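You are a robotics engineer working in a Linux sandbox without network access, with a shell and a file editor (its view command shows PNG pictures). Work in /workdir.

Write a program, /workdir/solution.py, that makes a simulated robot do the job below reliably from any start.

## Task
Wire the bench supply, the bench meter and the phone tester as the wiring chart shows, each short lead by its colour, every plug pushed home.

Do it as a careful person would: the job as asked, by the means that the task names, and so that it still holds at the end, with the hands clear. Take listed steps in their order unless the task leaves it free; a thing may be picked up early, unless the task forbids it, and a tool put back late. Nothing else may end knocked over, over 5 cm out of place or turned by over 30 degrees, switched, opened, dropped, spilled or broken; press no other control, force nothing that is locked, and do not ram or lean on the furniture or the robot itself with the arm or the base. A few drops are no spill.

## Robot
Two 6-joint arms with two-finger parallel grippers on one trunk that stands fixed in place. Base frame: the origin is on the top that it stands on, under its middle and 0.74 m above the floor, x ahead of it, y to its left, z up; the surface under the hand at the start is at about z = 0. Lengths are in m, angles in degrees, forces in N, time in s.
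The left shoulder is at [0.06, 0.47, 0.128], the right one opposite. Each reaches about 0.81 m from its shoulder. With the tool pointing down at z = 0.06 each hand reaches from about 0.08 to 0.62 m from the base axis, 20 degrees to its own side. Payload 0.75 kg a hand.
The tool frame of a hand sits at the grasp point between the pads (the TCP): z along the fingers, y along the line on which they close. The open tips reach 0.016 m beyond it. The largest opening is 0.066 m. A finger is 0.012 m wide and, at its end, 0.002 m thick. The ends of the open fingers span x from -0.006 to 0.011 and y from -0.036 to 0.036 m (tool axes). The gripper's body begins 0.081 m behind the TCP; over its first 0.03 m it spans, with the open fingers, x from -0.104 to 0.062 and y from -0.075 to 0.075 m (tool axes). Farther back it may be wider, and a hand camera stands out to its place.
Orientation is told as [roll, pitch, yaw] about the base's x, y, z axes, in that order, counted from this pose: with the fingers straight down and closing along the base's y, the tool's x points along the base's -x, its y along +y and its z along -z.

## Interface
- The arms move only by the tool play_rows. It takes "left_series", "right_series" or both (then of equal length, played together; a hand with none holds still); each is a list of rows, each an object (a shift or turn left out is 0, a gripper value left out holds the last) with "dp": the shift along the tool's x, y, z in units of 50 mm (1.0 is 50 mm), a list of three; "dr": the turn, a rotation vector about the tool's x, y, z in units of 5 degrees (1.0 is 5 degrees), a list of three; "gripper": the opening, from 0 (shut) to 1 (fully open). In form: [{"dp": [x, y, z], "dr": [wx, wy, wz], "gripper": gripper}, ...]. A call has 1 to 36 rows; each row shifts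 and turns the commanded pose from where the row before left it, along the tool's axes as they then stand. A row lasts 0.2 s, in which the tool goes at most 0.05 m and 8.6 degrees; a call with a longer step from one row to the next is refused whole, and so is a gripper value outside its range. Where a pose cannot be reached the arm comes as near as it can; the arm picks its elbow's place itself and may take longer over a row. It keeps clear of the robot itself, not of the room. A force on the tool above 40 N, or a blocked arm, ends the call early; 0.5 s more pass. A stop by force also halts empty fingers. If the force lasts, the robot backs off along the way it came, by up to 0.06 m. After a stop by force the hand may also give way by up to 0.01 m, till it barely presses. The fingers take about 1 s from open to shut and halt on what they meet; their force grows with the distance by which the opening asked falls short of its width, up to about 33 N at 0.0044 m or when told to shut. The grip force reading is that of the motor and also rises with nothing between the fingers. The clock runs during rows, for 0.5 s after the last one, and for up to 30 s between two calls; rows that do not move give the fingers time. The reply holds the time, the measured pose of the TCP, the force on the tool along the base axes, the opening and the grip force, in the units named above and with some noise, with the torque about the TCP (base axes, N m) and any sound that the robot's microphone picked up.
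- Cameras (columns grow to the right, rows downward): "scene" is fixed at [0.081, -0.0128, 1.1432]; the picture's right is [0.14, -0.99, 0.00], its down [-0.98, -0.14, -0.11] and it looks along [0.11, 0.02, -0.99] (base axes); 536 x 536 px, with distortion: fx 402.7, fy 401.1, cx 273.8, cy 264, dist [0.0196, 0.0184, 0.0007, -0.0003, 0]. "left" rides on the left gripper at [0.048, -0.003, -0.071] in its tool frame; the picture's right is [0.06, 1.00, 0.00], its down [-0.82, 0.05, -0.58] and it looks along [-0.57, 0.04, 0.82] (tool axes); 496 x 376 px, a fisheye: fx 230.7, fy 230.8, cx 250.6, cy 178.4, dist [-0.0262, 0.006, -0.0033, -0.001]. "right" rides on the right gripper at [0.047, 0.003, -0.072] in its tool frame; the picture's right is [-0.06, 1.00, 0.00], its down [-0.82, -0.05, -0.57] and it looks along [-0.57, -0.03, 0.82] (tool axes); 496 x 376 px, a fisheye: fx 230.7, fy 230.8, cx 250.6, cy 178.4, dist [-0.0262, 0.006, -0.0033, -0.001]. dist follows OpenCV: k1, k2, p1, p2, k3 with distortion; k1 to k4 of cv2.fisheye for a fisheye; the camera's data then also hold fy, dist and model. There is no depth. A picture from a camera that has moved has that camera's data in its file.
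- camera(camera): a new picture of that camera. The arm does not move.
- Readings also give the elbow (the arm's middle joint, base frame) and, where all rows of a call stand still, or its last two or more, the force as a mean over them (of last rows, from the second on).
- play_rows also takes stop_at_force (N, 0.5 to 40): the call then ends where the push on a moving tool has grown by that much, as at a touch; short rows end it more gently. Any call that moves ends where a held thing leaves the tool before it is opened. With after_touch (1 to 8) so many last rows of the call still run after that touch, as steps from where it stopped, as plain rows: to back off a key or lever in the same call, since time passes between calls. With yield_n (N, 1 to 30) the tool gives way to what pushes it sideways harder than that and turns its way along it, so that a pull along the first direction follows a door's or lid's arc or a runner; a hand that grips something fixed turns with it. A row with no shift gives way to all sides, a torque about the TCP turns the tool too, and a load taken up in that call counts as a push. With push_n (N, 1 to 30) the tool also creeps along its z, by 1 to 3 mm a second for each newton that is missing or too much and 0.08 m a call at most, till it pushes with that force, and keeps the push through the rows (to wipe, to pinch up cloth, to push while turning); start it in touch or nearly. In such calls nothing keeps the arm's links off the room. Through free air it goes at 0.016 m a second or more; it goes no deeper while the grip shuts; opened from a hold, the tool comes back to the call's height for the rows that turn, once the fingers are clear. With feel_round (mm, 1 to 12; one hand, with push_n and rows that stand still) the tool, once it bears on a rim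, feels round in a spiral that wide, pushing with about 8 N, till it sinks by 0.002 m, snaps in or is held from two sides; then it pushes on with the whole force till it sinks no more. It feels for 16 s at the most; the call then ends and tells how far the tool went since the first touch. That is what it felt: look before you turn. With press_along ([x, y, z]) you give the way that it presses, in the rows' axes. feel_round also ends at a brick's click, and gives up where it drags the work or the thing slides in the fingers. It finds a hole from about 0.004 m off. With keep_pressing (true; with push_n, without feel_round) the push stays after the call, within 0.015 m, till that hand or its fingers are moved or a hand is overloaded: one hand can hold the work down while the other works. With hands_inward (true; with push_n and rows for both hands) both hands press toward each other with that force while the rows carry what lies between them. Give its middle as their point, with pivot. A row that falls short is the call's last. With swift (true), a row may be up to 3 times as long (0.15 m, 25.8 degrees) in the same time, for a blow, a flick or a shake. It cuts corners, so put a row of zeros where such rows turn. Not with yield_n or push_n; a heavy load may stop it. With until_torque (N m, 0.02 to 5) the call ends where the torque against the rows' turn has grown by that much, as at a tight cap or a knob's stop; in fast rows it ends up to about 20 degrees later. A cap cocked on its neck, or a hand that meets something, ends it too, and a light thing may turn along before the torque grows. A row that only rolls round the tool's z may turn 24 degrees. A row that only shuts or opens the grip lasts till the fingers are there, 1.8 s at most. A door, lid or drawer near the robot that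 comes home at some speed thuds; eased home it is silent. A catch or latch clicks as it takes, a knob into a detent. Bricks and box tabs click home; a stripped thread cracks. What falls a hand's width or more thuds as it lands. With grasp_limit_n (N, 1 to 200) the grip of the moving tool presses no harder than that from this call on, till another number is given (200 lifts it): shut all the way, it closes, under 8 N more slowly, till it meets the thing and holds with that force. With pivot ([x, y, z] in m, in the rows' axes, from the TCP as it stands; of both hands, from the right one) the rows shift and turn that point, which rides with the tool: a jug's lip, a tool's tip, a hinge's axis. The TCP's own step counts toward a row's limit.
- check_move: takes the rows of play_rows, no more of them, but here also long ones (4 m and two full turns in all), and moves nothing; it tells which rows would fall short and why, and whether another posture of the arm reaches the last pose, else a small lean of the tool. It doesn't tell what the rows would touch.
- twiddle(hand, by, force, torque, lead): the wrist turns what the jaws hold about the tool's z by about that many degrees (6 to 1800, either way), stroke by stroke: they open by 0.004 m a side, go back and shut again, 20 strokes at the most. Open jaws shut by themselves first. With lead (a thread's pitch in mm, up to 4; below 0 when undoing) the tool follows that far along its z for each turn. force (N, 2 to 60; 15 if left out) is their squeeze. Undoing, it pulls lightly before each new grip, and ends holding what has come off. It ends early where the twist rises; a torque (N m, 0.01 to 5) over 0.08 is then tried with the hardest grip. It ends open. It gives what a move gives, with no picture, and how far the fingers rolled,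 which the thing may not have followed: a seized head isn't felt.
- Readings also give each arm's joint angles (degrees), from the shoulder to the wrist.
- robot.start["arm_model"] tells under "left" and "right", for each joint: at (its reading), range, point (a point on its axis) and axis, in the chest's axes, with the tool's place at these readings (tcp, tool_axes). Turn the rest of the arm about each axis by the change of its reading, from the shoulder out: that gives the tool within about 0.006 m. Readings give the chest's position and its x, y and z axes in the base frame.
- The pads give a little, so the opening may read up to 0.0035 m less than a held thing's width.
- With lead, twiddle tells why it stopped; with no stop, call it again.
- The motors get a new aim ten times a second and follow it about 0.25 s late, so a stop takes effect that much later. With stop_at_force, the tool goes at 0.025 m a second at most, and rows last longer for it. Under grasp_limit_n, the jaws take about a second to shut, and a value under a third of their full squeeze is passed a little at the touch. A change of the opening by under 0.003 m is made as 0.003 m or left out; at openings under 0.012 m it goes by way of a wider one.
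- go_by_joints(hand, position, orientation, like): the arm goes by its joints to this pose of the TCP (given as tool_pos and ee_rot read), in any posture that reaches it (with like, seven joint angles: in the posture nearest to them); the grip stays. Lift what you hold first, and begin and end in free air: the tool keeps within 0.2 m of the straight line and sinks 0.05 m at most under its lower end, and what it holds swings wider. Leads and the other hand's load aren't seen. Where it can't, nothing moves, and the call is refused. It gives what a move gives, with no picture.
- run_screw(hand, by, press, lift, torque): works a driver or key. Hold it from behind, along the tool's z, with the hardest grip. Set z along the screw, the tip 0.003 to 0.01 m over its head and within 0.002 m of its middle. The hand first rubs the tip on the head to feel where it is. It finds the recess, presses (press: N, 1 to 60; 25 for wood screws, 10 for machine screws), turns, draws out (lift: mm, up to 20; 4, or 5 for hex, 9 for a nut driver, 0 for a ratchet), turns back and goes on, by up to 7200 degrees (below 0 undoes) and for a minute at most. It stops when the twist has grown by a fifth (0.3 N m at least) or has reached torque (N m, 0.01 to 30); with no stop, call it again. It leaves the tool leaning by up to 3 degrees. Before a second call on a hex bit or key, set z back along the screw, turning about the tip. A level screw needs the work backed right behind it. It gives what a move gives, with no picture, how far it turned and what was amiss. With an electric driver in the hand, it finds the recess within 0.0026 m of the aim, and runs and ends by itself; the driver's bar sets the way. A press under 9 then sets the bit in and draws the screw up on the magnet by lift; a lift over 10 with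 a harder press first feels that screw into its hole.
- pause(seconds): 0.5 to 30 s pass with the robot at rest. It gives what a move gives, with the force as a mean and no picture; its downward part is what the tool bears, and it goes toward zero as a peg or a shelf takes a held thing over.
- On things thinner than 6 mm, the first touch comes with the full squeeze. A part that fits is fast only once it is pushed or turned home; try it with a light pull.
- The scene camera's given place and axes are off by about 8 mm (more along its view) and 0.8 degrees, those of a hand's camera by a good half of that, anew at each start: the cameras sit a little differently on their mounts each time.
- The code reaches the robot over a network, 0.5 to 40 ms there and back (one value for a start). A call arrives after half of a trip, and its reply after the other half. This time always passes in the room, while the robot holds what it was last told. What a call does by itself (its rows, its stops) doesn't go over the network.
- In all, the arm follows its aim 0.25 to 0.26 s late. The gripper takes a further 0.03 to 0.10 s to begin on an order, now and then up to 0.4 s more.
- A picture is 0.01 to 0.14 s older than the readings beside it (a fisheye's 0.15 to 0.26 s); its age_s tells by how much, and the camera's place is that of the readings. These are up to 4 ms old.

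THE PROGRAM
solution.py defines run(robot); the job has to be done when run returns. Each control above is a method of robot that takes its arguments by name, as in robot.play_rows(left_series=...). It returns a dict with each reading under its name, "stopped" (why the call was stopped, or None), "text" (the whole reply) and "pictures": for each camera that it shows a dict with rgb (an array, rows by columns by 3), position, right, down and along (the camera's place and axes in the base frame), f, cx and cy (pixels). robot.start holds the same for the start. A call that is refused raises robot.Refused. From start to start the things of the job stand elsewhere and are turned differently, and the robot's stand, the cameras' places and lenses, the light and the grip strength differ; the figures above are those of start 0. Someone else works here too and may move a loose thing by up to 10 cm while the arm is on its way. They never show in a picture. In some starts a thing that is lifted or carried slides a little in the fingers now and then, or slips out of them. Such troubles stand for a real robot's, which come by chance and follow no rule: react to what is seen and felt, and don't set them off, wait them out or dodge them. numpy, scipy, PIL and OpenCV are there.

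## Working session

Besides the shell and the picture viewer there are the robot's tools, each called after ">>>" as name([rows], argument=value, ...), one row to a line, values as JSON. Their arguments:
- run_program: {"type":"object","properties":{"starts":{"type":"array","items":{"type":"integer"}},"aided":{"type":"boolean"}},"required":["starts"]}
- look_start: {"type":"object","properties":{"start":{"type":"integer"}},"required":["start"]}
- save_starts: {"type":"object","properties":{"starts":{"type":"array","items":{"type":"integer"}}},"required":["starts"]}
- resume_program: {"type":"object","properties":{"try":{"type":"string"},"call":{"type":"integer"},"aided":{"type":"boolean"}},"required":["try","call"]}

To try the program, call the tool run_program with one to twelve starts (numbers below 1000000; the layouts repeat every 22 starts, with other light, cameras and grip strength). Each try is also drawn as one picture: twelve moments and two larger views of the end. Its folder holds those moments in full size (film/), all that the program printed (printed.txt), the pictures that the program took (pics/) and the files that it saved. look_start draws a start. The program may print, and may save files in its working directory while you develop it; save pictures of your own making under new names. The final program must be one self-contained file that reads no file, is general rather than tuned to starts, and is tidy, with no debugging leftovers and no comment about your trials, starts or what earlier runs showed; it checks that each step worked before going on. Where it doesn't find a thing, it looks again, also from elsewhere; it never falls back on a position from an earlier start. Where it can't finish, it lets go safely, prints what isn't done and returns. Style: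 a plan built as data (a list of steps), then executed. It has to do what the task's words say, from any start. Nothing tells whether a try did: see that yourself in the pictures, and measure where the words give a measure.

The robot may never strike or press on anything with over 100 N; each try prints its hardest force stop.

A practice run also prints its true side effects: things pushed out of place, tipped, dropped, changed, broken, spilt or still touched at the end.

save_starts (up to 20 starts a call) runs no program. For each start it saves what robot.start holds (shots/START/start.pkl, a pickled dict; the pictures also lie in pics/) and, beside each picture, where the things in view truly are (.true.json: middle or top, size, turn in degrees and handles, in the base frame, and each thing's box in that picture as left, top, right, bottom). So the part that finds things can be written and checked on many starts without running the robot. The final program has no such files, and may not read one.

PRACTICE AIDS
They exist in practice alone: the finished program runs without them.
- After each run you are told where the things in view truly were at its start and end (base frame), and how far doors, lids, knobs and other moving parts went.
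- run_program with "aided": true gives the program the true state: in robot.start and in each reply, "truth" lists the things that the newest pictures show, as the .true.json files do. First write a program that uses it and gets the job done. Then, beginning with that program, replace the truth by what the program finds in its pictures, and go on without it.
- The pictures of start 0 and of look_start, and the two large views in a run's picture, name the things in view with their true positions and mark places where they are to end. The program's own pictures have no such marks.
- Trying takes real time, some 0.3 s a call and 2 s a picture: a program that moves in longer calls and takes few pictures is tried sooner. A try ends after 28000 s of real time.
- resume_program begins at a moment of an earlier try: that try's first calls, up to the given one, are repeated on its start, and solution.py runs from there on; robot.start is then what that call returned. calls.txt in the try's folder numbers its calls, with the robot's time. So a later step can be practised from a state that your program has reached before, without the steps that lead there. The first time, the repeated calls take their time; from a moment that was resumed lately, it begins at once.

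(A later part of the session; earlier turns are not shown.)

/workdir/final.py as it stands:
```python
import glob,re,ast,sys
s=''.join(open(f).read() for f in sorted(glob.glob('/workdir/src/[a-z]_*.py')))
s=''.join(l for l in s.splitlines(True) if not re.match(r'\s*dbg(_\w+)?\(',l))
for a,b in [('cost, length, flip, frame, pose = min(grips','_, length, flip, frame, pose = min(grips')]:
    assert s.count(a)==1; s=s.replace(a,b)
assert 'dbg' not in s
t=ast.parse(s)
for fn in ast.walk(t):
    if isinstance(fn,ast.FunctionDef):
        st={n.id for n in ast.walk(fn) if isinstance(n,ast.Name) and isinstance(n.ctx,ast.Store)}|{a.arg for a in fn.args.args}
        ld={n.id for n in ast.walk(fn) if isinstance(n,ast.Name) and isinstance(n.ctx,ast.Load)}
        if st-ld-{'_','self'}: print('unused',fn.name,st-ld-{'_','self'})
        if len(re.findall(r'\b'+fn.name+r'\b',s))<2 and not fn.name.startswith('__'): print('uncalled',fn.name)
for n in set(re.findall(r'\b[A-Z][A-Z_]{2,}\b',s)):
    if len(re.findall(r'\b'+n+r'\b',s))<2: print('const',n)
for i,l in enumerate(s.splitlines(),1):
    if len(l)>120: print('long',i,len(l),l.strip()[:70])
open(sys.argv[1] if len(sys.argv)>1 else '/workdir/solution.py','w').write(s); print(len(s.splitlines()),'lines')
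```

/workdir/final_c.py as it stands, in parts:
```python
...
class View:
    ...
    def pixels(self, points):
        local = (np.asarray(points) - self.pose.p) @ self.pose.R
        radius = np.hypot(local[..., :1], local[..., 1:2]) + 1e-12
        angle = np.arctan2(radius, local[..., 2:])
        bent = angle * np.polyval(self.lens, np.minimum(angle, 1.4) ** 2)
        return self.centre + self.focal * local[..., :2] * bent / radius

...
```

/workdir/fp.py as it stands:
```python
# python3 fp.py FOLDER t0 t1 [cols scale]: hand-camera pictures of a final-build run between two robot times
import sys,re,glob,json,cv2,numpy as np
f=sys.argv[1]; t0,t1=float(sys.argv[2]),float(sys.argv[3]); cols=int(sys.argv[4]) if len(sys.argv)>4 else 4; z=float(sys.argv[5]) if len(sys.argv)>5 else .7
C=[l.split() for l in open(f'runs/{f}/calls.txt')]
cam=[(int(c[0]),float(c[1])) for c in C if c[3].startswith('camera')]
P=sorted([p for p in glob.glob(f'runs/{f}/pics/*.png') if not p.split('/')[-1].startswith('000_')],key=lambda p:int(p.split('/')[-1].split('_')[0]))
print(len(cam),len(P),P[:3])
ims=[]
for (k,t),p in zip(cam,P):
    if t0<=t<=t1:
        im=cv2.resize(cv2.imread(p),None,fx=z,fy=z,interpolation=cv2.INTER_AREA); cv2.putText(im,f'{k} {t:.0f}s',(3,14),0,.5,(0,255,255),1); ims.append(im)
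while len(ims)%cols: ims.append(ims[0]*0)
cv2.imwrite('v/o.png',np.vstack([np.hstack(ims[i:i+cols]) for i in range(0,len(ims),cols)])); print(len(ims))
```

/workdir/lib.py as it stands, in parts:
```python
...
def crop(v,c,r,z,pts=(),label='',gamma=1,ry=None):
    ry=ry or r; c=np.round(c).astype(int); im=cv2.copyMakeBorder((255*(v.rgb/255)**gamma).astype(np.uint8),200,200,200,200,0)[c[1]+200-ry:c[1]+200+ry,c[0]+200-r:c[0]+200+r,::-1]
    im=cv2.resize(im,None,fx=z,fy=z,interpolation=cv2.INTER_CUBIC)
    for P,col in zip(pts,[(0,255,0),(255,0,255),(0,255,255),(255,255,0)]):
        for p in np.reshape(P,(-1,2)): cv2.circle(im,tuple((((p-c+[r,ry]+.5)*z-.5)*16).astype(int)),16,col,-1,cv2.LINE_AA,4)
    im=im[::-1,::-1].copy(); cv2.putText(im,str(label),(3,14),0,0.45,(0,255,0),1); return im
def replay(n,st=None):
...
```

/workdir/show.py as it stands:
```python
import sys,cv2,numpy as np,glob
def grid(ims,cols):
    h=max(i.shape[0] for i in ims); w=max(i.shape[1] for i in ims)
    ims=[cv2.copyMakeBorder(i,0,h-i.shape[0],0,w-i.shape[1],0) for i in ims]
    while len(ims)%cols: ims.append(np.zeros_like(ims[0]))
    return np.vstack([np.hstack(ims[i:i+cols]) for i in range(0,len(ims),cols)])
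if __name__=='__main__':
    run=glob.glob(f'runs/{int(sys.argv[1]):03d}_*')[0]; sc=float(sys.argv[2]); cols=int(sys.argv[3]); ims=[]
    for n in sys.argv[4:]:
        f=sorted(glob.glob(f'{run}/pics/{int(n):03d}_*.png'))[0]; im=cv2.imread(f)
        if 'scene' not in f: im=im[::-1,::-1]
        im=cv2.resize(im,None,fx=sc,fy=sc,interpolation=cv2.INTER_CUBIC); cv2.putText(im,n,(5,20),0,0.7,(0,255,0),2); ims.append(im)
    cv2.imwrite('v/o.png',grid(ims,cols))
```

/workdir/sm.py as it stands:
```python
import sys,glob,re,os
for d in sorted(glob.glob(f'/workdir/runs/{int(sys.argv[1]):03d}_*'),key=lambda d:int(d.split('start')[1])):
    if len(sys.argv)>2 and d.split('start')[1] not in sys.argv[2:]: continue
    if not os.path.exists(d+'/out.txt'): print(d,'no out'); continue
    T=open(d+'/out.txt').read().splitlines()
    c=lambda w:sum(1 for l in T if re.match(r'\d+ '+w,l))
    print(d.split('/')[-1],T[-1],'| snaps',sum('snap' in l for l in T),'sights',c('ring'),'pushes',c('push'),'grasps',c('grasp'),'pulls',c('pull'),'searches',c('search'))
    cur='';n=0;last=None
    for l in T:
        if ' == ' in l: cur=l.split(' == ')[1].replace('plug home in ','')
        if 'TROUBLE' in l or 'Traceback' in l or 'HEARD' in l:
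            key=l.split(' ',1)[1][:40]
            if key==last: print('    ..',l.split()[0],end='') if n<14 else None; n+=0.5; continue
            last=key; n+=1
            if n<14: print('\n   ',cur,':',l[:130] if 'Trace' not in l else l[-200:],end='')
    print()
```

```bash
cd /workdir; python3 sm.py 30; grep -E "meter|==" runs/030_start181/out.txt | cut -c1-110 | grep -v "== (" ; python3 - <<'EOF'
from lib import *
L,V,T=replay(30,181); ks=[i for i,l in T if 'front meter' in l]
cv2.imwrite('v/o.png',grid([crop(V[k],V[k].pixels(V[k].fronts['meter']((0,0,.03))),85,2.6,(),k,.8,60) for k in ks],3))
EOF
```

```text
030_start155 992 END real s 1726 cpu 66 | snaps 8 sights 16 pushes 109 grasps 15 pulls 4 searches 17

030_start156 925 END real s 1547 cpu 60 | snaps 8 sights 16 pushes 104 grasps 13 pulls 1 searches 15

030_start157 911 END real s 1509 cpu 60 | snaps 8 sights 16 pushes 95 grasps 13 pulls 0 searches 14

030_start158 895 END real s 1496 cpu 59 | snaps 8 sights 16 pushes 100 grasps 13 pulls 0 searches 15

030_start159 1099 END real s 1919 cpu 75 | snaps 8 sights 16 pushes 117 grasps 16 pulls 2 searches 28

030_start160 982 END real s 1729 cpu 65 | snaps 8 sights 16 pushes 121 grasps 14 pulls 1 searches 17

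030_start161 955 END real s 1620 cpu 67 | snaps 8 sights 16 pushes 109 grasps 14 pulls 2 searches 16

030_start162 937 END real s 1649 cpu 68 | snaps 8 sights 16 pushes 110 grasps 13 pulls 2 searches 17

030_start163 928 END real s 1548 cpu 59 | snaps 8 sights 16 pushes 122 grasps 14 pulls 0 searches 14

    blue supply ID : 663 TROUBLE the blue plug has slid in the fingers
030_start174 948 END real s 1642 cpu 62 | snaps 8 sights 16 pushes 105 grasps 14 pulls 2 searches 15

030_start176 963 END real s 1695 cpu 61 | snaps 8 sights 16 pushes 98 grasps 15 pulls 3 searches 18

030_start181 1136 END real s 1986 cpu 79 | snaps 8 sights 16 pushes 93 grasps 18 pulls 4 searches 21

    blue tester ID : 703 TROUBLE the blue plug has slid in the fingers
1 == finding the instruments, and so all wiring
49 survey 12 41 0.22 [0. -0.45 0.41 2.93 0.02 1.05] {'tester': (([0.4013, -0.2986, 0.]), (1.0)), 'supply': (([
294 == red plug home in meter A
298 front meter [452.4 -27.5] 0.9
298 in socket ('meter', 'A') 0.0 [0. 0. 0. 0. 0. 0.]
366 front meter [453.1 -27.4] 0.6
366 in socket ('meter', 'A') 1.0 [-0.5 0.2 0. -4.2 -0.1 0.3]
367 == red plug home in supply +
436 == black plug home in supply -
515 == black plug home in tester -
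626 == blue plug home in tester ID
708 == blue plug home in tester ID
789 == blue plug home in supply ID
932 == yellow plug home in tester +
1012 == yellow plug home in meter COM
1016 front meter [451.1 -28.9] 3.5
1016 in socket ('meter', 'COM') 0.0 [0. 0. 0. 0. 0. 0.]
1093 front meter [451.8 -28.7] 2.3
1093 in socket ('meter', 'COM') 0.97 [-0.2 -0.6 -0. -3.1 0.1 0.]
1094 == red plug home in meter A
1098 front meter [451.4 -29.] 2.3
1098 in socket ('meter', 'A') 1.0 [-0.7 0.1 -0. -4.3 0. 0.3]
1099 == yellow plug home in meter COM
1103 front meter [451.4 -28.3] 2.7
1103 in socket ('meter', 'COM') 1.0 [-0.1 -0.2 -0. 4.3 0.1 0.1]
1104 == red plug home in supply +
1109 == black plug home in supply -
1114 == blue plug home in supply ID
1119 == yellow plug home in tester +
1124 == black plug home in tester -
1129 == blue plug home in tester ID
1134 == hand clear
```

View /workdir/v/o.png

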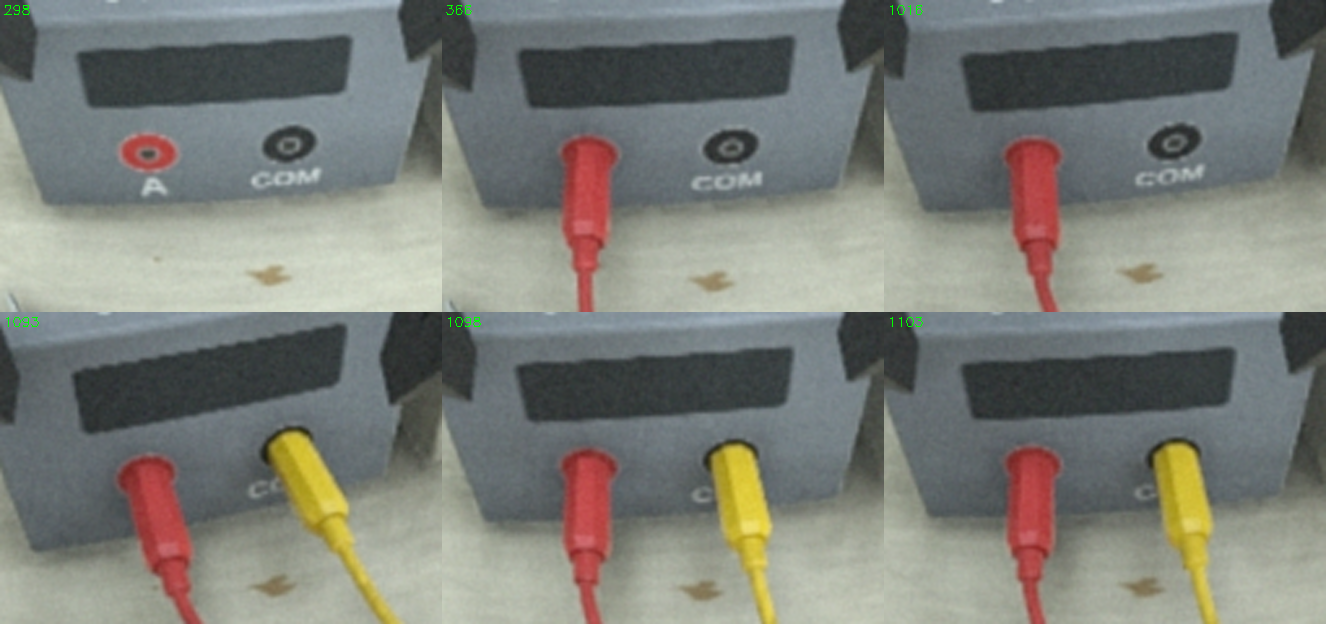

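```bash
cd /workdir && cp -r src src_bak030 && python3 final.py && cmp solution.py final_c.py && python3 -m py_compile solution.py && grep -n -E "open\(|pickle|truth|dbg|import |print\(" solution.py; grep -n "^ *#" solution.py | grep -v -- "----"; tail -62 solution.py
```

```text
const MORPH_CLOSE
const INTER_LINEAR
1510 lines
8:import collections
9:import contextlib
10:import itertools
12:import cv2
13:import numpy as np
14:from scipy import ndimage
15:from scipy.optimize import least_squares
16:from scipy.spatial.transform import Rotation
1508:        print(f"Not done: {goal} ({trouble}).")
1510:        print("All four leads are wired as the chart shows, with every plug home.")
380:# An instrument's frame lies at the foot of its front's middle: x into the case, y left, z up.
418:    # Only the upper part of a ring counts, since a plug hides the rest.
441:    # The meter's two rings look like the first two of a row of three.
532:# A plug's frame lies in the middle of its body's front: x along the pin, z up through a flat.
546:# The eight-sided body, the sleeve behind it and the first stretch of wire.
771:# The sockets that the chart behind the instruments joins with each colour.
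783:# A loose end as one view shows it: its plug, frames along its wire, and those over which plugged leads lie.
785:# A way to take a plug; `ready` tells whether it then lies in the fingers as a socket needs it.
1233:        # Drawn back a little, the pin comes out from under any lead that lies across it.
1270:        # A dark plug's outline does not show where it borders on the black fingers.
1387:            # The force reading includes the joints' friction, and has to stay under the arm's own stop.
1457:# A step with no goal only makes the later ones easier.
        raise Trouble("the plug does not go home")

    def withdraw(self):
        self.travel(self.stretched(self.rest), FULL_OPENING)


# ---------------------------------------------------------------- the plan

# A step with no goal only makes the later ones easier.
Step = collections.namedtuple("Step", "goal action arguments tries")
MOST_HAZARDS = 3


def wiring_plan(job):
    """Sort the leads apart, plug in each one's end towards which it travels and then the other, and check all."""
    def plug_in(socket):
        return Step(f"{COLOUR_AT[socket]} plug home in {' '.join(socket)}", job.connect, (socket,), 8)

    waiting = list(WIRING_CHART)[1:]
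    right = min(waiting, key=lambda colour: job.lies_at(colour)[1])
    left, far_left = (colour for colour in waiting if colour != right)
    plan = [Step(None, job.set_aside, place, 3) for place in [(far_left, 1, 0.055), (left, 1, 0), (right, -1, 0)]]
    for colour, sockets in WIRING_CHART.items():
        lies_at = job.lies_at(colour)[1]
        plan += map(plug_in, sorted(sockets, key=lambda socket: -abs(job.socket_frame(socket).p[1] - lies_at)))
    return plan + [plug_in(socket) for socket in sorted(COLOUR_AT)]


def execute(job, plan, faults):
    """Do the steps in turn, giving up where hazards pile up; gives the goals not reached, with the reasons."""
    failed, hazards = {step.goal: "given up before its turn" for step in plan}, 0
    for step in plan:
        for _ in range(step.tries):
            if hazards > MOST_HAZARDS:
                break
            try:
                step.action(*step.arguments)
                failed.pop(step.goal, None)
                hazards = 0
                break
            except faults as trouble:
                failed[step.goal] = trouble
                hazards += isinstance(trouble, Hazard)
                for way_out in (job.recover, job.let_go):
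                    with contextlib.suppress(*faults):
                        way_out()
                        break
    failed.pop(None, None)
    return failed


def run(robot):
    job, faults = Job(robot), (Trouble, robot.Refused)
    failed = execute(job, [Step("finding the instruments, and so all wiring", job.survey, (), 3)], faults)
    if not failed:
        execute(job, [Step(None, job.find_leads, (), 2)], faults)
        failed = execute(job, wiring_plan(job), faults)
    failed.update(execute(job, [Step("hand clear", job.withdraw, (), 3)], faults))
    for goal, trouble in failed.items():
        print(f"Not done: {goal} ({trouble}).")
    if not failed:
        print("All four leads are wired as the chart shows, with every plug home.")
```

>>> run_program(starts=[198,199,200,201,202,203,204,205,206,207,208])

```text
start 198: the program ran to its end; ended at 1356 s after 945 calls; force stops 0; side effects: none; picture: runs/031_start198/film.png
truly, at the start (base frame, m): short yellow lead middle [0.249, -0.005, 0.003]; yellow test plug middle [0.36, 0.031, 0.006], turned -99.0 degrees; yellow test plug middle [0.348, -0.08, 0.006], turned -101.0 degrees; short blue lead middle [0.225, -0.106, 0.003]; blue test plug middle [0.322, -0.034, 0.006], turned -80.0 degrees; blue test plug middle [0.339, -0.145, 0.006], turned -81.0 degrees; short red lead middle [0.189, -0.166, 0.004]; red test plug middle [0.297, -0.112, 0.006], turned -91.0 degrees; red test plug middle [0.295, -0.224, 0.006], turned -91.0 degrees; short black lead middle [0.229, -0.289, 0.003]; black test plug middle [0.349, -0.289, 0.006], turned -118.0 degrees; black test plug middle [0.297, -0.389, 0.006], turned -118.0 degrees; teal sleeve middle [0.326, 0.485, 0.027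], turned -78.0 degrees; power bank leaflet middle [0.575, 0.37, 0.133], turned -90.0 degrees; steel cradle middle [0.326, 0.37, 0.012], turned -90.0 degrees; black cell shell middle [0.221, 0.48, 0.018], turned -82.0 degrees
truly, at the end (base frame, m): short yellow lead middle [0.302, -0.166, 0.019]; yellow test plug middle [0.395, -0.055, 0.032], turned -90.0 degrees; yellow test plug middle [0.395, -0.275, 0.032], turned -90.0 degrees; short blue lead middle [0.292, -0.271, 0.015]; blue test plug middle [0.395, -0.205, 0.032], turned -90.0 degrees; blue test plug middle [0.395, -0.345, 0.032], turned -90.0 degrees; short red lead middle [0.291, -0.076, 0.015]; red test plug middle [0.395, -0.015, 0.032], turned -90.0 degrees; red test plug middle [0.395, -0.135, 0.032], turned -90.0 degrees; short black lead middle [0.292, -0.24, 0.015]; black test plug middle [0.395, -0.17, 0.032], turned -90.0 degrees; black test plug middle [0.395, -0.31, 0.032], turned -90.0 degrees; teal sleeve middle [0.326, 0.485, 0.027], turned -78.0 degrees; power bank leaflet middle [0.575, 0.37, 0.133], turned -90.0 degrees; steel cradle middle [0.326, 0.37, 0.012], turned -90.0 degrees; black cell shell middle [0.221, 0.48, 0.018], turned -82.0 degrees
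All four leads are wired as the chart shows, with every plug home.

start 199: the program ran to its end; ended at 1523 s after 1046 calls; force stops 0; side effects: none; picture: runs/031_start199/film.png
truly, at the start (base frame, m): short yellow lead middle [0.171, 0.103, 0.003]; yellow test plug middle [0.291, 0.112, 0.006], turned -113.0 degrees; yellow test plug middle [0.247, 0.009, 0.006], turned -113.0 degrees; short blue lead middle [0.209, -0.039, 0.003]; blue test plug middle [0.333, -0.046, 0.006], turned -124.0 degrees; blue test plug middle [0.27, -0.139, 0.006], turned -124.0 degrees; short red lead middle [0.203, -0.214, 0.003]; red test plug middle [0.323, -0.199, 0.006], turned -110.0 degrees; red test plug middle [0.284, -0.304, 0.006], turned -110.0 degrees; short black lead middle [0.215, -0.297, 0.003]; black test plug middle [0.327, -0.254, 0.006], turned -97.0 degrees; black test plug middle [0.314, -0.365, 0.006], turned -97.0 degrees; teal sleeve middle [0.326, 0.485, 0.027], turned -78.0 degrees; black cell shell middle [0.221, 0.48, 0.018], turned -82.0 degrees; steel cradle middle [0.326, 0.37, 0.012], turned -90.0 degrees; orange button middle [0.211, 0.37, 0.006], turned -90.0 degrees
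truly, at the end (base frame, m): short yellow lead middle [0.301, -0.168, 0.019]; yellow test plug middle [0.395, -0.062, 0.032], turned -90.0 degrees; yellow test plug middle [0.395, -0.27, 0.032], turned -90.0 degrees; short blue lead middle [0.291, -0.277, 0.015]; blue test plug middle [0.395, -0.205, 0.032], turned -90.0 degrees; blue test plug middle [0.395, -0.34, 0.032], turned -90.0 degrees; short red lead middle [0.291, -0.081, 0.016]; red test plug middle [0.395, -0.022, 0.032], turned -90.0 degrees; red test plug middle [0.395, -0.135, 0.032], turned -90.0 degrees; short black lead middle [0.292, -0.236, 0.015]; black test plug middle [0.395, -0.17, 0.032], turned -90.0 degrees; black test plug middle [0.395, -0.305, 0.032], turned -90.0 degrees; teal sleeve middle [0.326, 0.485, 0.027], turned -78.0 degrees; black cell shell middle [0.221, 0.48, 0.018], turned -82.0 degrees; steel cradle middle [0.326, 0.37, 0.012], turned -90.0 degrees; orange button middle [0.211, 0.37, 0.006], turned -90.0 degrees
All four leads are wired as the chart shows, with every plug home.

start 200: the program ran to its end; ended at 1259 s after 895 calls; force stops 0; side effects: none; picture: runs/031_start200/film.png
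truly, at the start (base frame, m): short yellow lead middle [0.221, 0.036, 0.003]; yellow test plug middle [0.309, 0.118, 0.006], turned -75.0 degrees; yellow test plug middle [0.338, 0.009, 0.006], turned -75.0 degrees; short blue lead middle [0.214, -0.1, 0.003]; blue test plug middle [0.32, -0.042, 0.006], turned -89.0 degrees; blue test plug middle [0.322, -0.154, 0.006], turned -89.0 degrees; short red lead middle [0.197, -0.246, 0.003]; red test plug middle [0.307, -0.197, 0.006], turned -94.0 degrees; red test plug middle [0.299, -0.309, 0.006], turned -94.0 degrees; short black lead middle [0.226, -0.33, 0.003]; black test plug middle [0.334, -0.276, 0.006], turned -91.0 degrees; black test plug middle [0.332, -0.388, 0.006], turned -91.0 degrees; teal sleeve middle [0.326, 0.485, 0.027], turned -78.0 degrees; black cell shell middle [0.221, 0.48, 0.018], turned -82.0 degrees; steel cradle middle [0.326, 0.37, 0.012], turned -90.0 degrees; phone tester middle [0.44, -0.307, 0.047], turned -92.0 degrees
truly, at the end (base frame, m): short yellow lead middle [0.3, -0.167, 0.02]; yellow test plug middle [0.395, -0.059, 0.032], turned -90.0 degrees; yellow test plug middle [0.395, -0.274, 0.032], turned -90.0 degrees; short blue lead middle [0.292, -0.272, 0.015]; blue test plug middle [0.395, -0.205, 0.032], turned -90.0 degrees; blue test plug middle [0.395, -0.344, 0.032], turned -90.0 degrees; short red lead middle [0.291, -0.082, 0.016]; red test plug middle [0.395, -0.019, 0.032], turned -90.0 degrees; red test plug middle [0.395, -0.135, 0.032], turned -90.0 degrees; short black lead middle [0.292, -0.238, 0.015]; black test plug middle [0.395, -0.17, 0.032], turned -90.0 degrees; black test plug middle [0.395, -0.309, 0.032], turned -90.0 degrees; teal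 sleeve middle [0.326, 0.485, 0.027], turned -78.0 degrees; black cell shell middle [0.221, 0.48, 0.018], turned -82.0 degrees; steel cradle middle [0.326, 0.37, 0.012], turned -90.0 degrees; orange button middle [0.211, 0.37, 0.006], turned -90.0 degrees
All four leads are wired as the chart shows, with every plug home.

start 201: the program ran to its end; ended at 353 s after 263 calls; force stops 0; side effects: none; picture: runs/031_start201/film.png
truly, at the start (base frame, m): short yellow lead middle [0.135, -0.087, 0.003]; yellow test plug middle [0.242, -0.033, 0.006], turned -91.0 degrees; yellow test plug middle [0.242, -0.145, 0.006], turned -91.0 degrees; short blue lead middle [0.241, -0.165, 0.003]; blue test plug middle [0.344, -0.102, 0.006], turned -86.0 degrees; blue test plug middle [0.351, -0.214, 0.006], turned -86.0 degrees; short red lead middle [0.241, -0.313, 0.003]; red test plug middle [0.342, -0.247, 0.006], turned -85.0 degrees; red test plug middle [0.353, -0.358, 0.006], turned -85.0 degrees; short black lead middle [0.308, -0.551, 0.003]; black test plug middle [0.383, -0.457, 0.006], turned -66.0 degrees; black test plug middle [0.428, -0.559, 0.006], turned -66.0 degrees; teal sleeve middle [0.326, 0.435, 0.027], turned -78.0 degrees; phone tester middle [0.458, -0.36, 0.047], turned -87.0 degrees; power bank leaflet middle [0.575, 0.32, 0.133], turned -90.0 degrees; bench supply middle [0.461, -0.22, 0.04], turned -90.0 degrees
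truly, at the end (base frame, m): short yellow lead middle [0.135, -0.087, 0.003]; yellow test plug middle [0.242, -0.033, 0.006], turned -91.0 degrees; yellow test plug middle [0.242, -0.145, 0.006], turned -91.0 degrees; short blue lead middle [0.241, -0.165, 0.003]; blue test plug middle [0.344, -0.102, 0.006], turned -86.0 degrees; blue test plug middle [0.351, -0.214, 0.006], turned -86.0 degrees; short red lead middle [0.241, -0.313, 0.003]; red test plug middle [0.342, -0.247, 0.006], turned -85.0 degrees; red test plug middle [0.353, -0.358, 0.006], turned -85.0 degrees; short black lead middle [0.308, -0.551, 0.003]; black test plug middle [0.383, -0.457, 0.006], turned -66.0 degrees; black test plug middle [0.428, -0.559, 0.006], turned -66.0 degrees; teal sleeve middle [0.326, 0.435, 0.027], turned -78.0 degrees; phone tester middle [0.458, -0.36, 0.047], turned -87.0 degrees; power bank leaflet middle [0.575, 0.32, 0.133], turned -90.0 degrees; bench supply middle [0.461, -0.22, 0.04], turned -90.0 degrees
Not done: finding the instruments, and so all wiring (not found: tester).

start 202: the program ran to its end; ended at 1215 s after 866 calls; force stops 0; side effects: none; picture: runs/031_start202/film.png
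truly, at the start (base frame, m): short yellow lead middle [0.159, -0.005, 0.003]; yellow test plug middle [0.274, 0.029, 0.006], turned -101.0 degrees; yellow test plug middle [0.253, -0.081, 0.006], turned -101.0 degrees; short blue lead middle [0.182, -0.219, 0.003]; blue test plug middle [0.271, -0.148, 0.006], turned -77.0 degrees; blue test plug middle [0.303, -0.248, 0.006], turned -82.0 degrees; short red lead middle [0.198, -0.262, 0.003]; red test plug middle [0.295, -0.189, 0.006], turned -81.0 degrees; red test plug middle [0.311, -0.3, 0.006], turned -79.0 degrees; short black lead middle [0.246, -0.477, 0.003]; black test plug middle [0.34, -0.401, 0.006], turned -79.0 degrees; black test plug middle [0.362, -0.511, 0.006], turned -79.0 degrees; teal sleeve middle [0.326, 0.485, 0.027], turned -78.0 degrees; power bank leaflet middle [0.575, 0.37, 0.133], turned -90.0 degrees; steel cradle middle [0.326, 0.37, 0.012], turned -90.0 degrees; phone tester middle [0.461, -0.305, 0.047], turned -90.0 degrees
truly, at the end (base frame, m): short yellow lead middle [0.3, -0.163, 0.02]; yellow test plug middle [0.395, -0.056, 0.032], turned -91.0 degrees; yellow test plug middle [0.395, -0.27, 0.032], turned -90.0 degrees; short blue lead middle [0.291, -0.272, 0.016]; blue test plug middle [0.395, -0.205, 0.032], turned -90.0 degrees; blue test plug middle [0.395, -0.34, 0.032], turned -90.0 degrees; short red lead middle [0.291, -0.075, 0.015]; red test plug middle [0.395, -0.016, 0.032], turned -90.0 degrees; red test plug middle [0.395, -0.135, 0.032], turned -90.0 degrees; short black lead middle [0.291, -0.237, 0.015]; black test plug middle [0.395, -0.17, 0.032], turned -90.0 degrees; black test plug middle [0.395, -0.305, 0.032], turned -90.0 degrees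; teal sleeve middle [0.326, 0.485, 0.027], turned -78.0 degrees; power bank leaflet middle [0.575, 0.37, 0.133], turned -90.0 degrees; steel cradle middle [0.326, 0.37, 0.012], turned -90.0 degrees; phone tester middle [0.462, -0.305, 0.047], turned -90.0 degrees
All four leads are wired as the chart shows, with every plug home.

start 203: the program ran to its end; ended at 1382 s after 972 calls; force stops 0; side effects: none; picture: runs/031_start203/film.png
truly, at the start (base frame, m): short yellow lead middle [0.206, 0.006, 0.003]; yellow test plug middle [0.32, 0.046, 0.006], turned -98.0 degrees; yellow test plug middle [0.303, -0.065, 0.006], turned -98.0 degrees; short blue lead middle [0.237, -0.171, 0.003]; blue test plug middle [0.342, -0.112, 0.006], turned -88.0 degrees; blue test plug middle [0.346, -0.224, 0.006], turned -89.0 degrees; short red lead middle [0.225, -0.23, 0.003]; red test plug middle [0.338, -0.185, 0.006], turned -96.0 degrees; red test plug middle [0.325, -0.297, 0.006], turned -96.0 degrees; short black lead middle [0.11, -0.26, 0.003]; black test plug middle [0.23, -0.253, 0.006], turned -114.0 degrees; black test plug middle [0.184, -0.356, 0.006], turned -115.0 degrees; teal sleeve middle [0.326, 0.485, 0.027], turned -78.0 degrees; power bank leaflet middle [0.575, 0.37, 0.133], turned -90.0 degrees; phone tester middle [0.461, -0.305, 0.047], turned -90.0 degrees; steel cradle middle [0.326, 0.37, 0.012], turned -90.0 degrees
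truly, at the end (base frame, m): short yellow lead middle [0.3, -0.163, 0.019]; yellow test plug middle [0.395, -0.055, 0.032], turned -90.0 degrees; yellow test plug middle [0.395, -0.27, 0.032], turned -90.0 degrees; short blue lead middle [0.351, -0.259, 0.029]; blue test plug middle [0.395, -0.205, 0.032], turned 90.0 degrees; blue test plug middle [0.395, -0.34, 0.032], turned 90.0 degrees; short red lead middle [0.291, -0.077, 0.015]; red test plug middle [0.395, -0.015, 0.032], turned -90.0 degrees; red test plug middle [0.395, -0.135, 0.032], turned -90.0 degrees; short black lead middle [0.292, -0.238, 0.015]; black test plug middle [0.395, -0.17, 0.032], turned -90.0 degrees; black test plug middle [0.395, -0.305, 0.032], turned -90.0 degrees; teal sleeve middle [0.326, 0.485, 0.027], turned -78.0 degrees; power bank leaflet middle [0.575, 0.37, 0.133], turned -90.0 degrees; phone tester middle [0.462, -0.305, 0.047], turned -90.0 degrees; steel cradle middle [0.326, 0.37, 0.012], turned -90.0 degrees
All four leads are wired as the chart shows, with every plug home.

start 204: the program ran to its end; ended at 1337 s after 919 calls; force stops 0; side effects: none; picture: runs/031_start204/film.png
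truly, at the start (base frame, m): short yellow lead middle [0.128, -0.011, 0.003]; yellow test plug middle [0.229, 0.054, 0.006], turned -85.0 degrees; yellow test plug middle [0.239, -0.058, 0.006], turned -85.0 degrees; short blue lead middle [0.185, -0.133, 0.003]; blue test plug middle [0.304, -0.123, 0.006], turned -113.0 degrees; blue test plug middle [0.259, -0.232, 0.006], turned -113.0 degrees; short red lead middle [0.174, -0.252, 0.003]; red test plug middle [0.25, -0.16, 0.006], turned -69.0 degrees; red test plug middle [0.299, -0.276, 0.006], turned -77.0 degrees; short black lead middle [0.241, -0.455, 0.003]; black test plug middle [0.318, -0.363, 0.006], turned -67.0 degrees; black test plug middle [0.361, -0.466, 0.006], turned -67.0 degrees; teal sleeve middle [0.326, 0.485, 0.027], turned -78.0 degrees; power bank leaflet middle [0.575, 0.37, 0.133], turned -90.0 degrees; phone tester middle [0.448, -0.317, 0.047], turned -99.0 degrees; steel cradle middle [0.326, 0.37, 0.012], turned -90.0 degrees
truly, at the end (base frame, m): short yellow lead middle [0.305, -0.169, 0.021]; yellow test plug middle [0.395, -0.048, 0.032], turned -90.0 degrees; yellow test plug middle [0.395, -0.288, 0.032], turned -90.0 degrees; short blue lead middle [0.293, -0.279, 0.015]; blue test plug middle [0.395, -0.201, 0.032], turned -90.0 degrees; blue test plug middle [0.395, -0.358, 0.032], turned -90.0 degrees; short red lead middle [0.291, -0.07, 0.015]; red test plug middle [0.395, -0.008, 0.032], turned -90.0 degrees; red test plug middle [0.395, -0.131, 0.032], turned -90.0 degrees; short black lead middle [0.293, -0.244, 0.015]; black test plug middle [0.395, -0.166, 0.032], turned -90.0 degrees; black test plug middle [0.395, -0.323, 0.032], turned -90.0 degrees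; teal sleeve middle [0.326, 0.485, 0.027], turned -78.0 degrees; power bank leaflet middle [0.575, 0.37, 0.133], turned -90.0 degrees; phone tester middle [0.462, -0.323, 0.047], turned -90.0 degrees; steel cradle middle [0.326, 0.37, 0.012], turned -90.0 degrees
All four leads are wired as the chart shows, with every plug home.

start 205: the program ran to its end; ended at 1416 s after 944 calls; force stops 0; side effects: none; picture: runs/031_start205/film.png
truly, at the start (base frame, m): short yellow lead middle [0.194, 0.017, 0.003]; yellow test plug middle [0.314, 0.028, 0.006], turned -113.0 degrees; yellow test plug middle [0.271, -0.076, 0.006], turned -113.0 degrees; short blue lead middle [0.183, -0.197, 0.003]; blue test plug middle [0.281, -0.127, 0.006], turned -82.0 degrees; blue test plug middle [0.296, -0.238, 0.006], turned -83.0 degrees; short red lead middle [0.201, -0.26, 0.003]; red test plug middle [0.29, -0.177, 0.006], turned -72.0 degrees; red test plug middle [0.318, -0.286, 0.006], turned -76.0 degrees; short black lead middle [0.312, -0.464, 0.003]; black test plug middle [0.416, -0.402, 0.006], turned -87.0 degrees; black test plug middle [0.422, -0.514, 0.006], turned -87.0 degrees; teal sleeve middle [0.326, 0.485, 0.027], turned -78.0 degrees; power bank leaflet middle [0.575, 0.37, 0.133], turned -90.0 degrees; phone tester middle [0.46, -0.309, 0.047], turned -88.0 degrees; steel cradle middle [0.326, 0.37, 0.012], turned -90.0 degrees
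truly, at the end (base frame, m): short yellow lead middle [0.299, -0.169, 0.02]; yellow test plug middle [0.395, -0.063, 0.032], turned -90.0 degrees; yellow test plug middle [0.395, -0.273, 0.032], turned -90.0 degrees; short blue lead middle [0.293, -0.269, 0.015]; blue test plug middle [0.395, -0.206, 0.032], turned -90.0 degrees; blue test plug middle [0.395, -0.343, 0.032], turned -90.0 degrees; short red lead middle [0.291, -0.082, 0.015]; red test plug middle [0.395, -0.023, 0.032], turned -90.0 degrees; red test plug middle [0.395, -0.136, 0.032], turned -90.0 degrees; short black lead middle [0.312, -0.238, 0.017]; black test plug middle [0.395, -0.171, 0.032], turned 90.0 degrees; black test plug middle [0.395, -0.308, 0.032], turned 90.0 degrees; teal sleeve middle [0.326, 0.485, 0.027], turned -78.0 degrees; power bank leaflet middle [0.575, 0.37, 0.133], turned -90.0 degrees; phone tester middle [0.462, -0.308, 0.047], turned -90.0 degrees; steel cradle middle [0.326, 0.37, 0.012], turned -90.0 degrees
All four leads are wired as the chart shows, with every plug home.

start 206: the program ran to its end; ended at 1411 s after 970 calls; force stops 0; side effects: none; picture: runs/031_start206/film.png
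truly, at the start (base frame, m): short yellow lead middle [0.16, -0.071, 0.003]; yellow test plug middle [0.23, 0.024, 0.006], turned -67.0 degrees; yellow test plug middle [0.283, -0.075, 0.006], turned -67.0 degrees; short blue lead middle [0.176, -0.06, 0.004]; blue test plug middle [0.305, -0.008, 0.006], turned -89.0 degrees; blue test plug middle [0.255, -0.145, 0.006], turned -102.0 degrees; short red lead middle [0.202, -0.204, 0.003]; red test plug middle [0.317, -0.17, 0.006], turned -101.0 degrees; red test plug middle [0.295, -0.28, 0.006], turned -101.0 degrees; short black lead middle [0.245, -0.461, 0.003]; black test plug middle [0.342, -0.39, 0.006], turned -81.0 degrees; black test plug middle [0.359, -0.5, 0.006], turned -81.0 degrees; teal sleeve middle [0.326, 0.485, 0.027], turned -78.0 degrees; phone tester middle [0.461, -0.305, 0.047], turned -90.0 degrees; power bank leaflet middle [0.575, 0.37, 0.133], turned -90.0 degrees; steel cradle middle [0.326, 0.37, 0.012], turned -90.0 degrees
truly, at the end (base frame, m): short yellow lead middle [0.301, -0.157, 0.024]; yellow test plug middle [0.395, -0.055, 0.032], turned -90.0 degrees; yellow test plug middle [0.395, -0.27, 0.032], turned 90.0 degrees; short blue lead middle [0.292, -0.267, 0.017]; blue test plug middle [0.395, -0.203, 0.032], turned -91.0 degrees; blue test plug middle [0.395, -0.34, 0.032], turned -90.0 degrees; short red lead middle [0.291, -0.078, 0.015]; red test plug middle [0.395, -0.015, 0.032], turned -90.0 degrees; red test plug middle [0.395, -0.133, 0.032], turned -90.0 degrees; short black lead middle [0.292, -0.237, 0.015]; black test plug middle [0.395, -0.168, 0.032], turned -90.0 degrees; black test plug middle [0.395, -0.305, 0.032], turned -90.0 degrees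; teal sleeve middle [0.326, 0.485, 0.027], turned -78.0 degrees; phone tester middle [0.462, -0.305, 0.047], turned -90.0 degrees; power bank leaflet middle [0.575, 0.37, 0.133], turned -90.0 degrees; steel cradle middle [0.326, 0.37, 0.012], turned -90.0 degrees
All four leads are wired as the chart shows, with every plug home.

start 207: the program ran to its end; ended at 1192 s after 852 calls; force stops 0; side effects: none; picture: runs/031_start207/film.png
truly, at the start (base frame, m): short yellow lead middle [0.175, 0.086, 0.003]; yellow test plug middle [0.281, 0.143, 0.006], turned -89.0 degrees; yellow test plug middle [0.283, 0.031, 0.006], turned -89.0 degrees; short blue lead middle [0.202, -0.105, 0.003]; blue test plug middle [0.282, -0.012, 0.006], turned -68.0 degrees; blue test plug middle [0.319, -0.116, 0.006], turned -68.0 degrees; short red lead middle [0.187, -0.219, 0.004]; red test plug middle [0.299, -0.186, 0.006], turned -101.0 degrees; red test plug middle [0.285, -0.29, 0.006], turned -99.0 degrees; short black lead middle [0.248, -0.438, 0.003]; black test plug middle [0.314, -0.338, 0.006], turned -61.0 degrees; black test plug middle [0.369, -0.436, 0.006], turned -61.0 degrees; teal sleeve middle [0.326, 0.485, 0.027], turned -78.0 degrees; steel cradle middle [0.326, 0.37, 0.012], turned -90.0 degrees; power bank leaflet middle [0.575, 0.37, 0.133], turned -90.0 degrees; black cell shell middle [0.221, 0.48, 0.018], turned -82.0 degrees
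truly, at the end (base frame, m): short yellow lead middle [0.303, -0.157, 0.02]; yellow test plug middle [0.395, -0.043, 0.032], turned -90.0 degrees; yellow test plug middle [0.395, -0.27, 0.032], turned -90.0 degrees; short blue lead middle [0.292, -0.274, 0.015]; blue test plug middle [0.395, -0.205, 0.032], turned -90.0 degrees; blue test plug middle [0.395, -0.34, 0.032], turned -90.0 degrees; short red lead middle [0.292, -0.07, 0.015]; red test plug middle [0.395, -0.003, 0.032], turned -90.0 degrees; red test plug middle [0.395, -0.135, 0.032], turned -90.0 degrees; short black lead middle [0.292, -0.236, 0.015]; black test plug middle [0.395, -0.17, 0.032], turned -90.0 degrees; black test plug middle [0.395, -0.305, 0.032], turned -90.0 degrees; teal sleeve middle [0.326, 0.485, 0.027], turned -78.0 degrees; steel cradle middle [0.326, 0.37, 0.012], turned -90.0 degrees; power bank leaflet middle [0.575, 0.37, 0.133], turned -90.0 degrees; black cell shell middle [0.221, 0.48, 0.018], turned -82.0 degrees
All four leads are wired as the chart shows, with every plug home.

start 208: the program ran to its end; ended at 1163 s after 815 calls; force stops 0; side effects: none; picture: runs/031_start208/film.png
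truly, at the start (base frame, m): short yellow lead middle [0.223, 0.104, 0.003]; yellow test plug middle [0.342, 0.117, 0.006], turned -111.0 degrees; yellow test plug middle [0.302, 0.013, 0.006], turned -111.0 degrees; short blue lead middle [0.19, -0.093, 0.004]; blue test plug middle [0.291, -0.027, 0.006], turned -84.0 degrees; blue test plug middle [0.302, -0.139, 0.006], turned -84.0 degrees; short red lead middle [0.171, -0.134, 0.003]; red test plug middle [0.283, -0.088, 0.006], turned -94.0 degrees; red test plug middle [0.272, -0.2, 0.006], turned -95.0 degrees; short black lead middle [0.258, -0.423, 0.003]; black test plug middle [0.349, -0.343, 0.006], turned -76.0 degrees; black test plug middle [0.376, -0.452, 0.006], turned -76.0 degrees; teal sleeve middle [0.326, 0.485, 0.027], turned -78.0 degrees; phone tester middle [0.461, -0.305, 0.047], turned -90.0 degrees; power bank leaflet middle [0.575, 0.37, 0.133], turned -90.0 degrees; steel cradle middle [0.326, 0.37, 0.012], turned -90.0 degrees
truly, at the end (base frame, m): short yellow lead middle [0.3, -0.163, 0.019]; yellow test plug middle [0.395, -0.055, 0.032], turned -90.0 degrees; yellow test plug middle [0.395, -0.27, 0.032], turned -90.0 degrees; short blue lead middle [0.291, -0.273, 0.016]; blue test plug middle [0.395, -0.205, 0.032], turned -90.0 degrees; blue test plug middle [0.395, -0.34, 0.032], turned -90.0 degrees; short red lead middle [0.291, -0.077, 0.015]; red test plug middle [0.395, -0.015, 0.032], turned -90.0 degrees; red test plug middle [0.395, -0.135, 0.032], turned -90.0 degrees; short black lead middle [0.292, -0.237, 0.015]; black test plug middle [0.395, -0.17, 0.032], turned -90.0 degrees; black test plug middle [0.395, -0.305, 0.032], turned -90.0 degrees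; teal sleeve middle [0.326, 0.485, 0.027], turned -78.0 degrees; power bank leaflet middle [0.575, 0.37, 0.133], turned -90.0 degrees; phone tester middle [0.462, -0.305, 0.047], turned -90.0 degrees; steel cradle middle [0.326, 0.37, 0.012], turned -90.0 degrees
All four leads are wired as the chart shows, with every plug home.
```

```bash
cd /workdir; python3 fp.py 031_start201 0 35 3 1
```

```text
63 63 ['runs/031_start201/pics/004_right.png', 'runs/031_start201/pics/009_right.png', 'runs/031_start201/pics/014_right.png']
6
```

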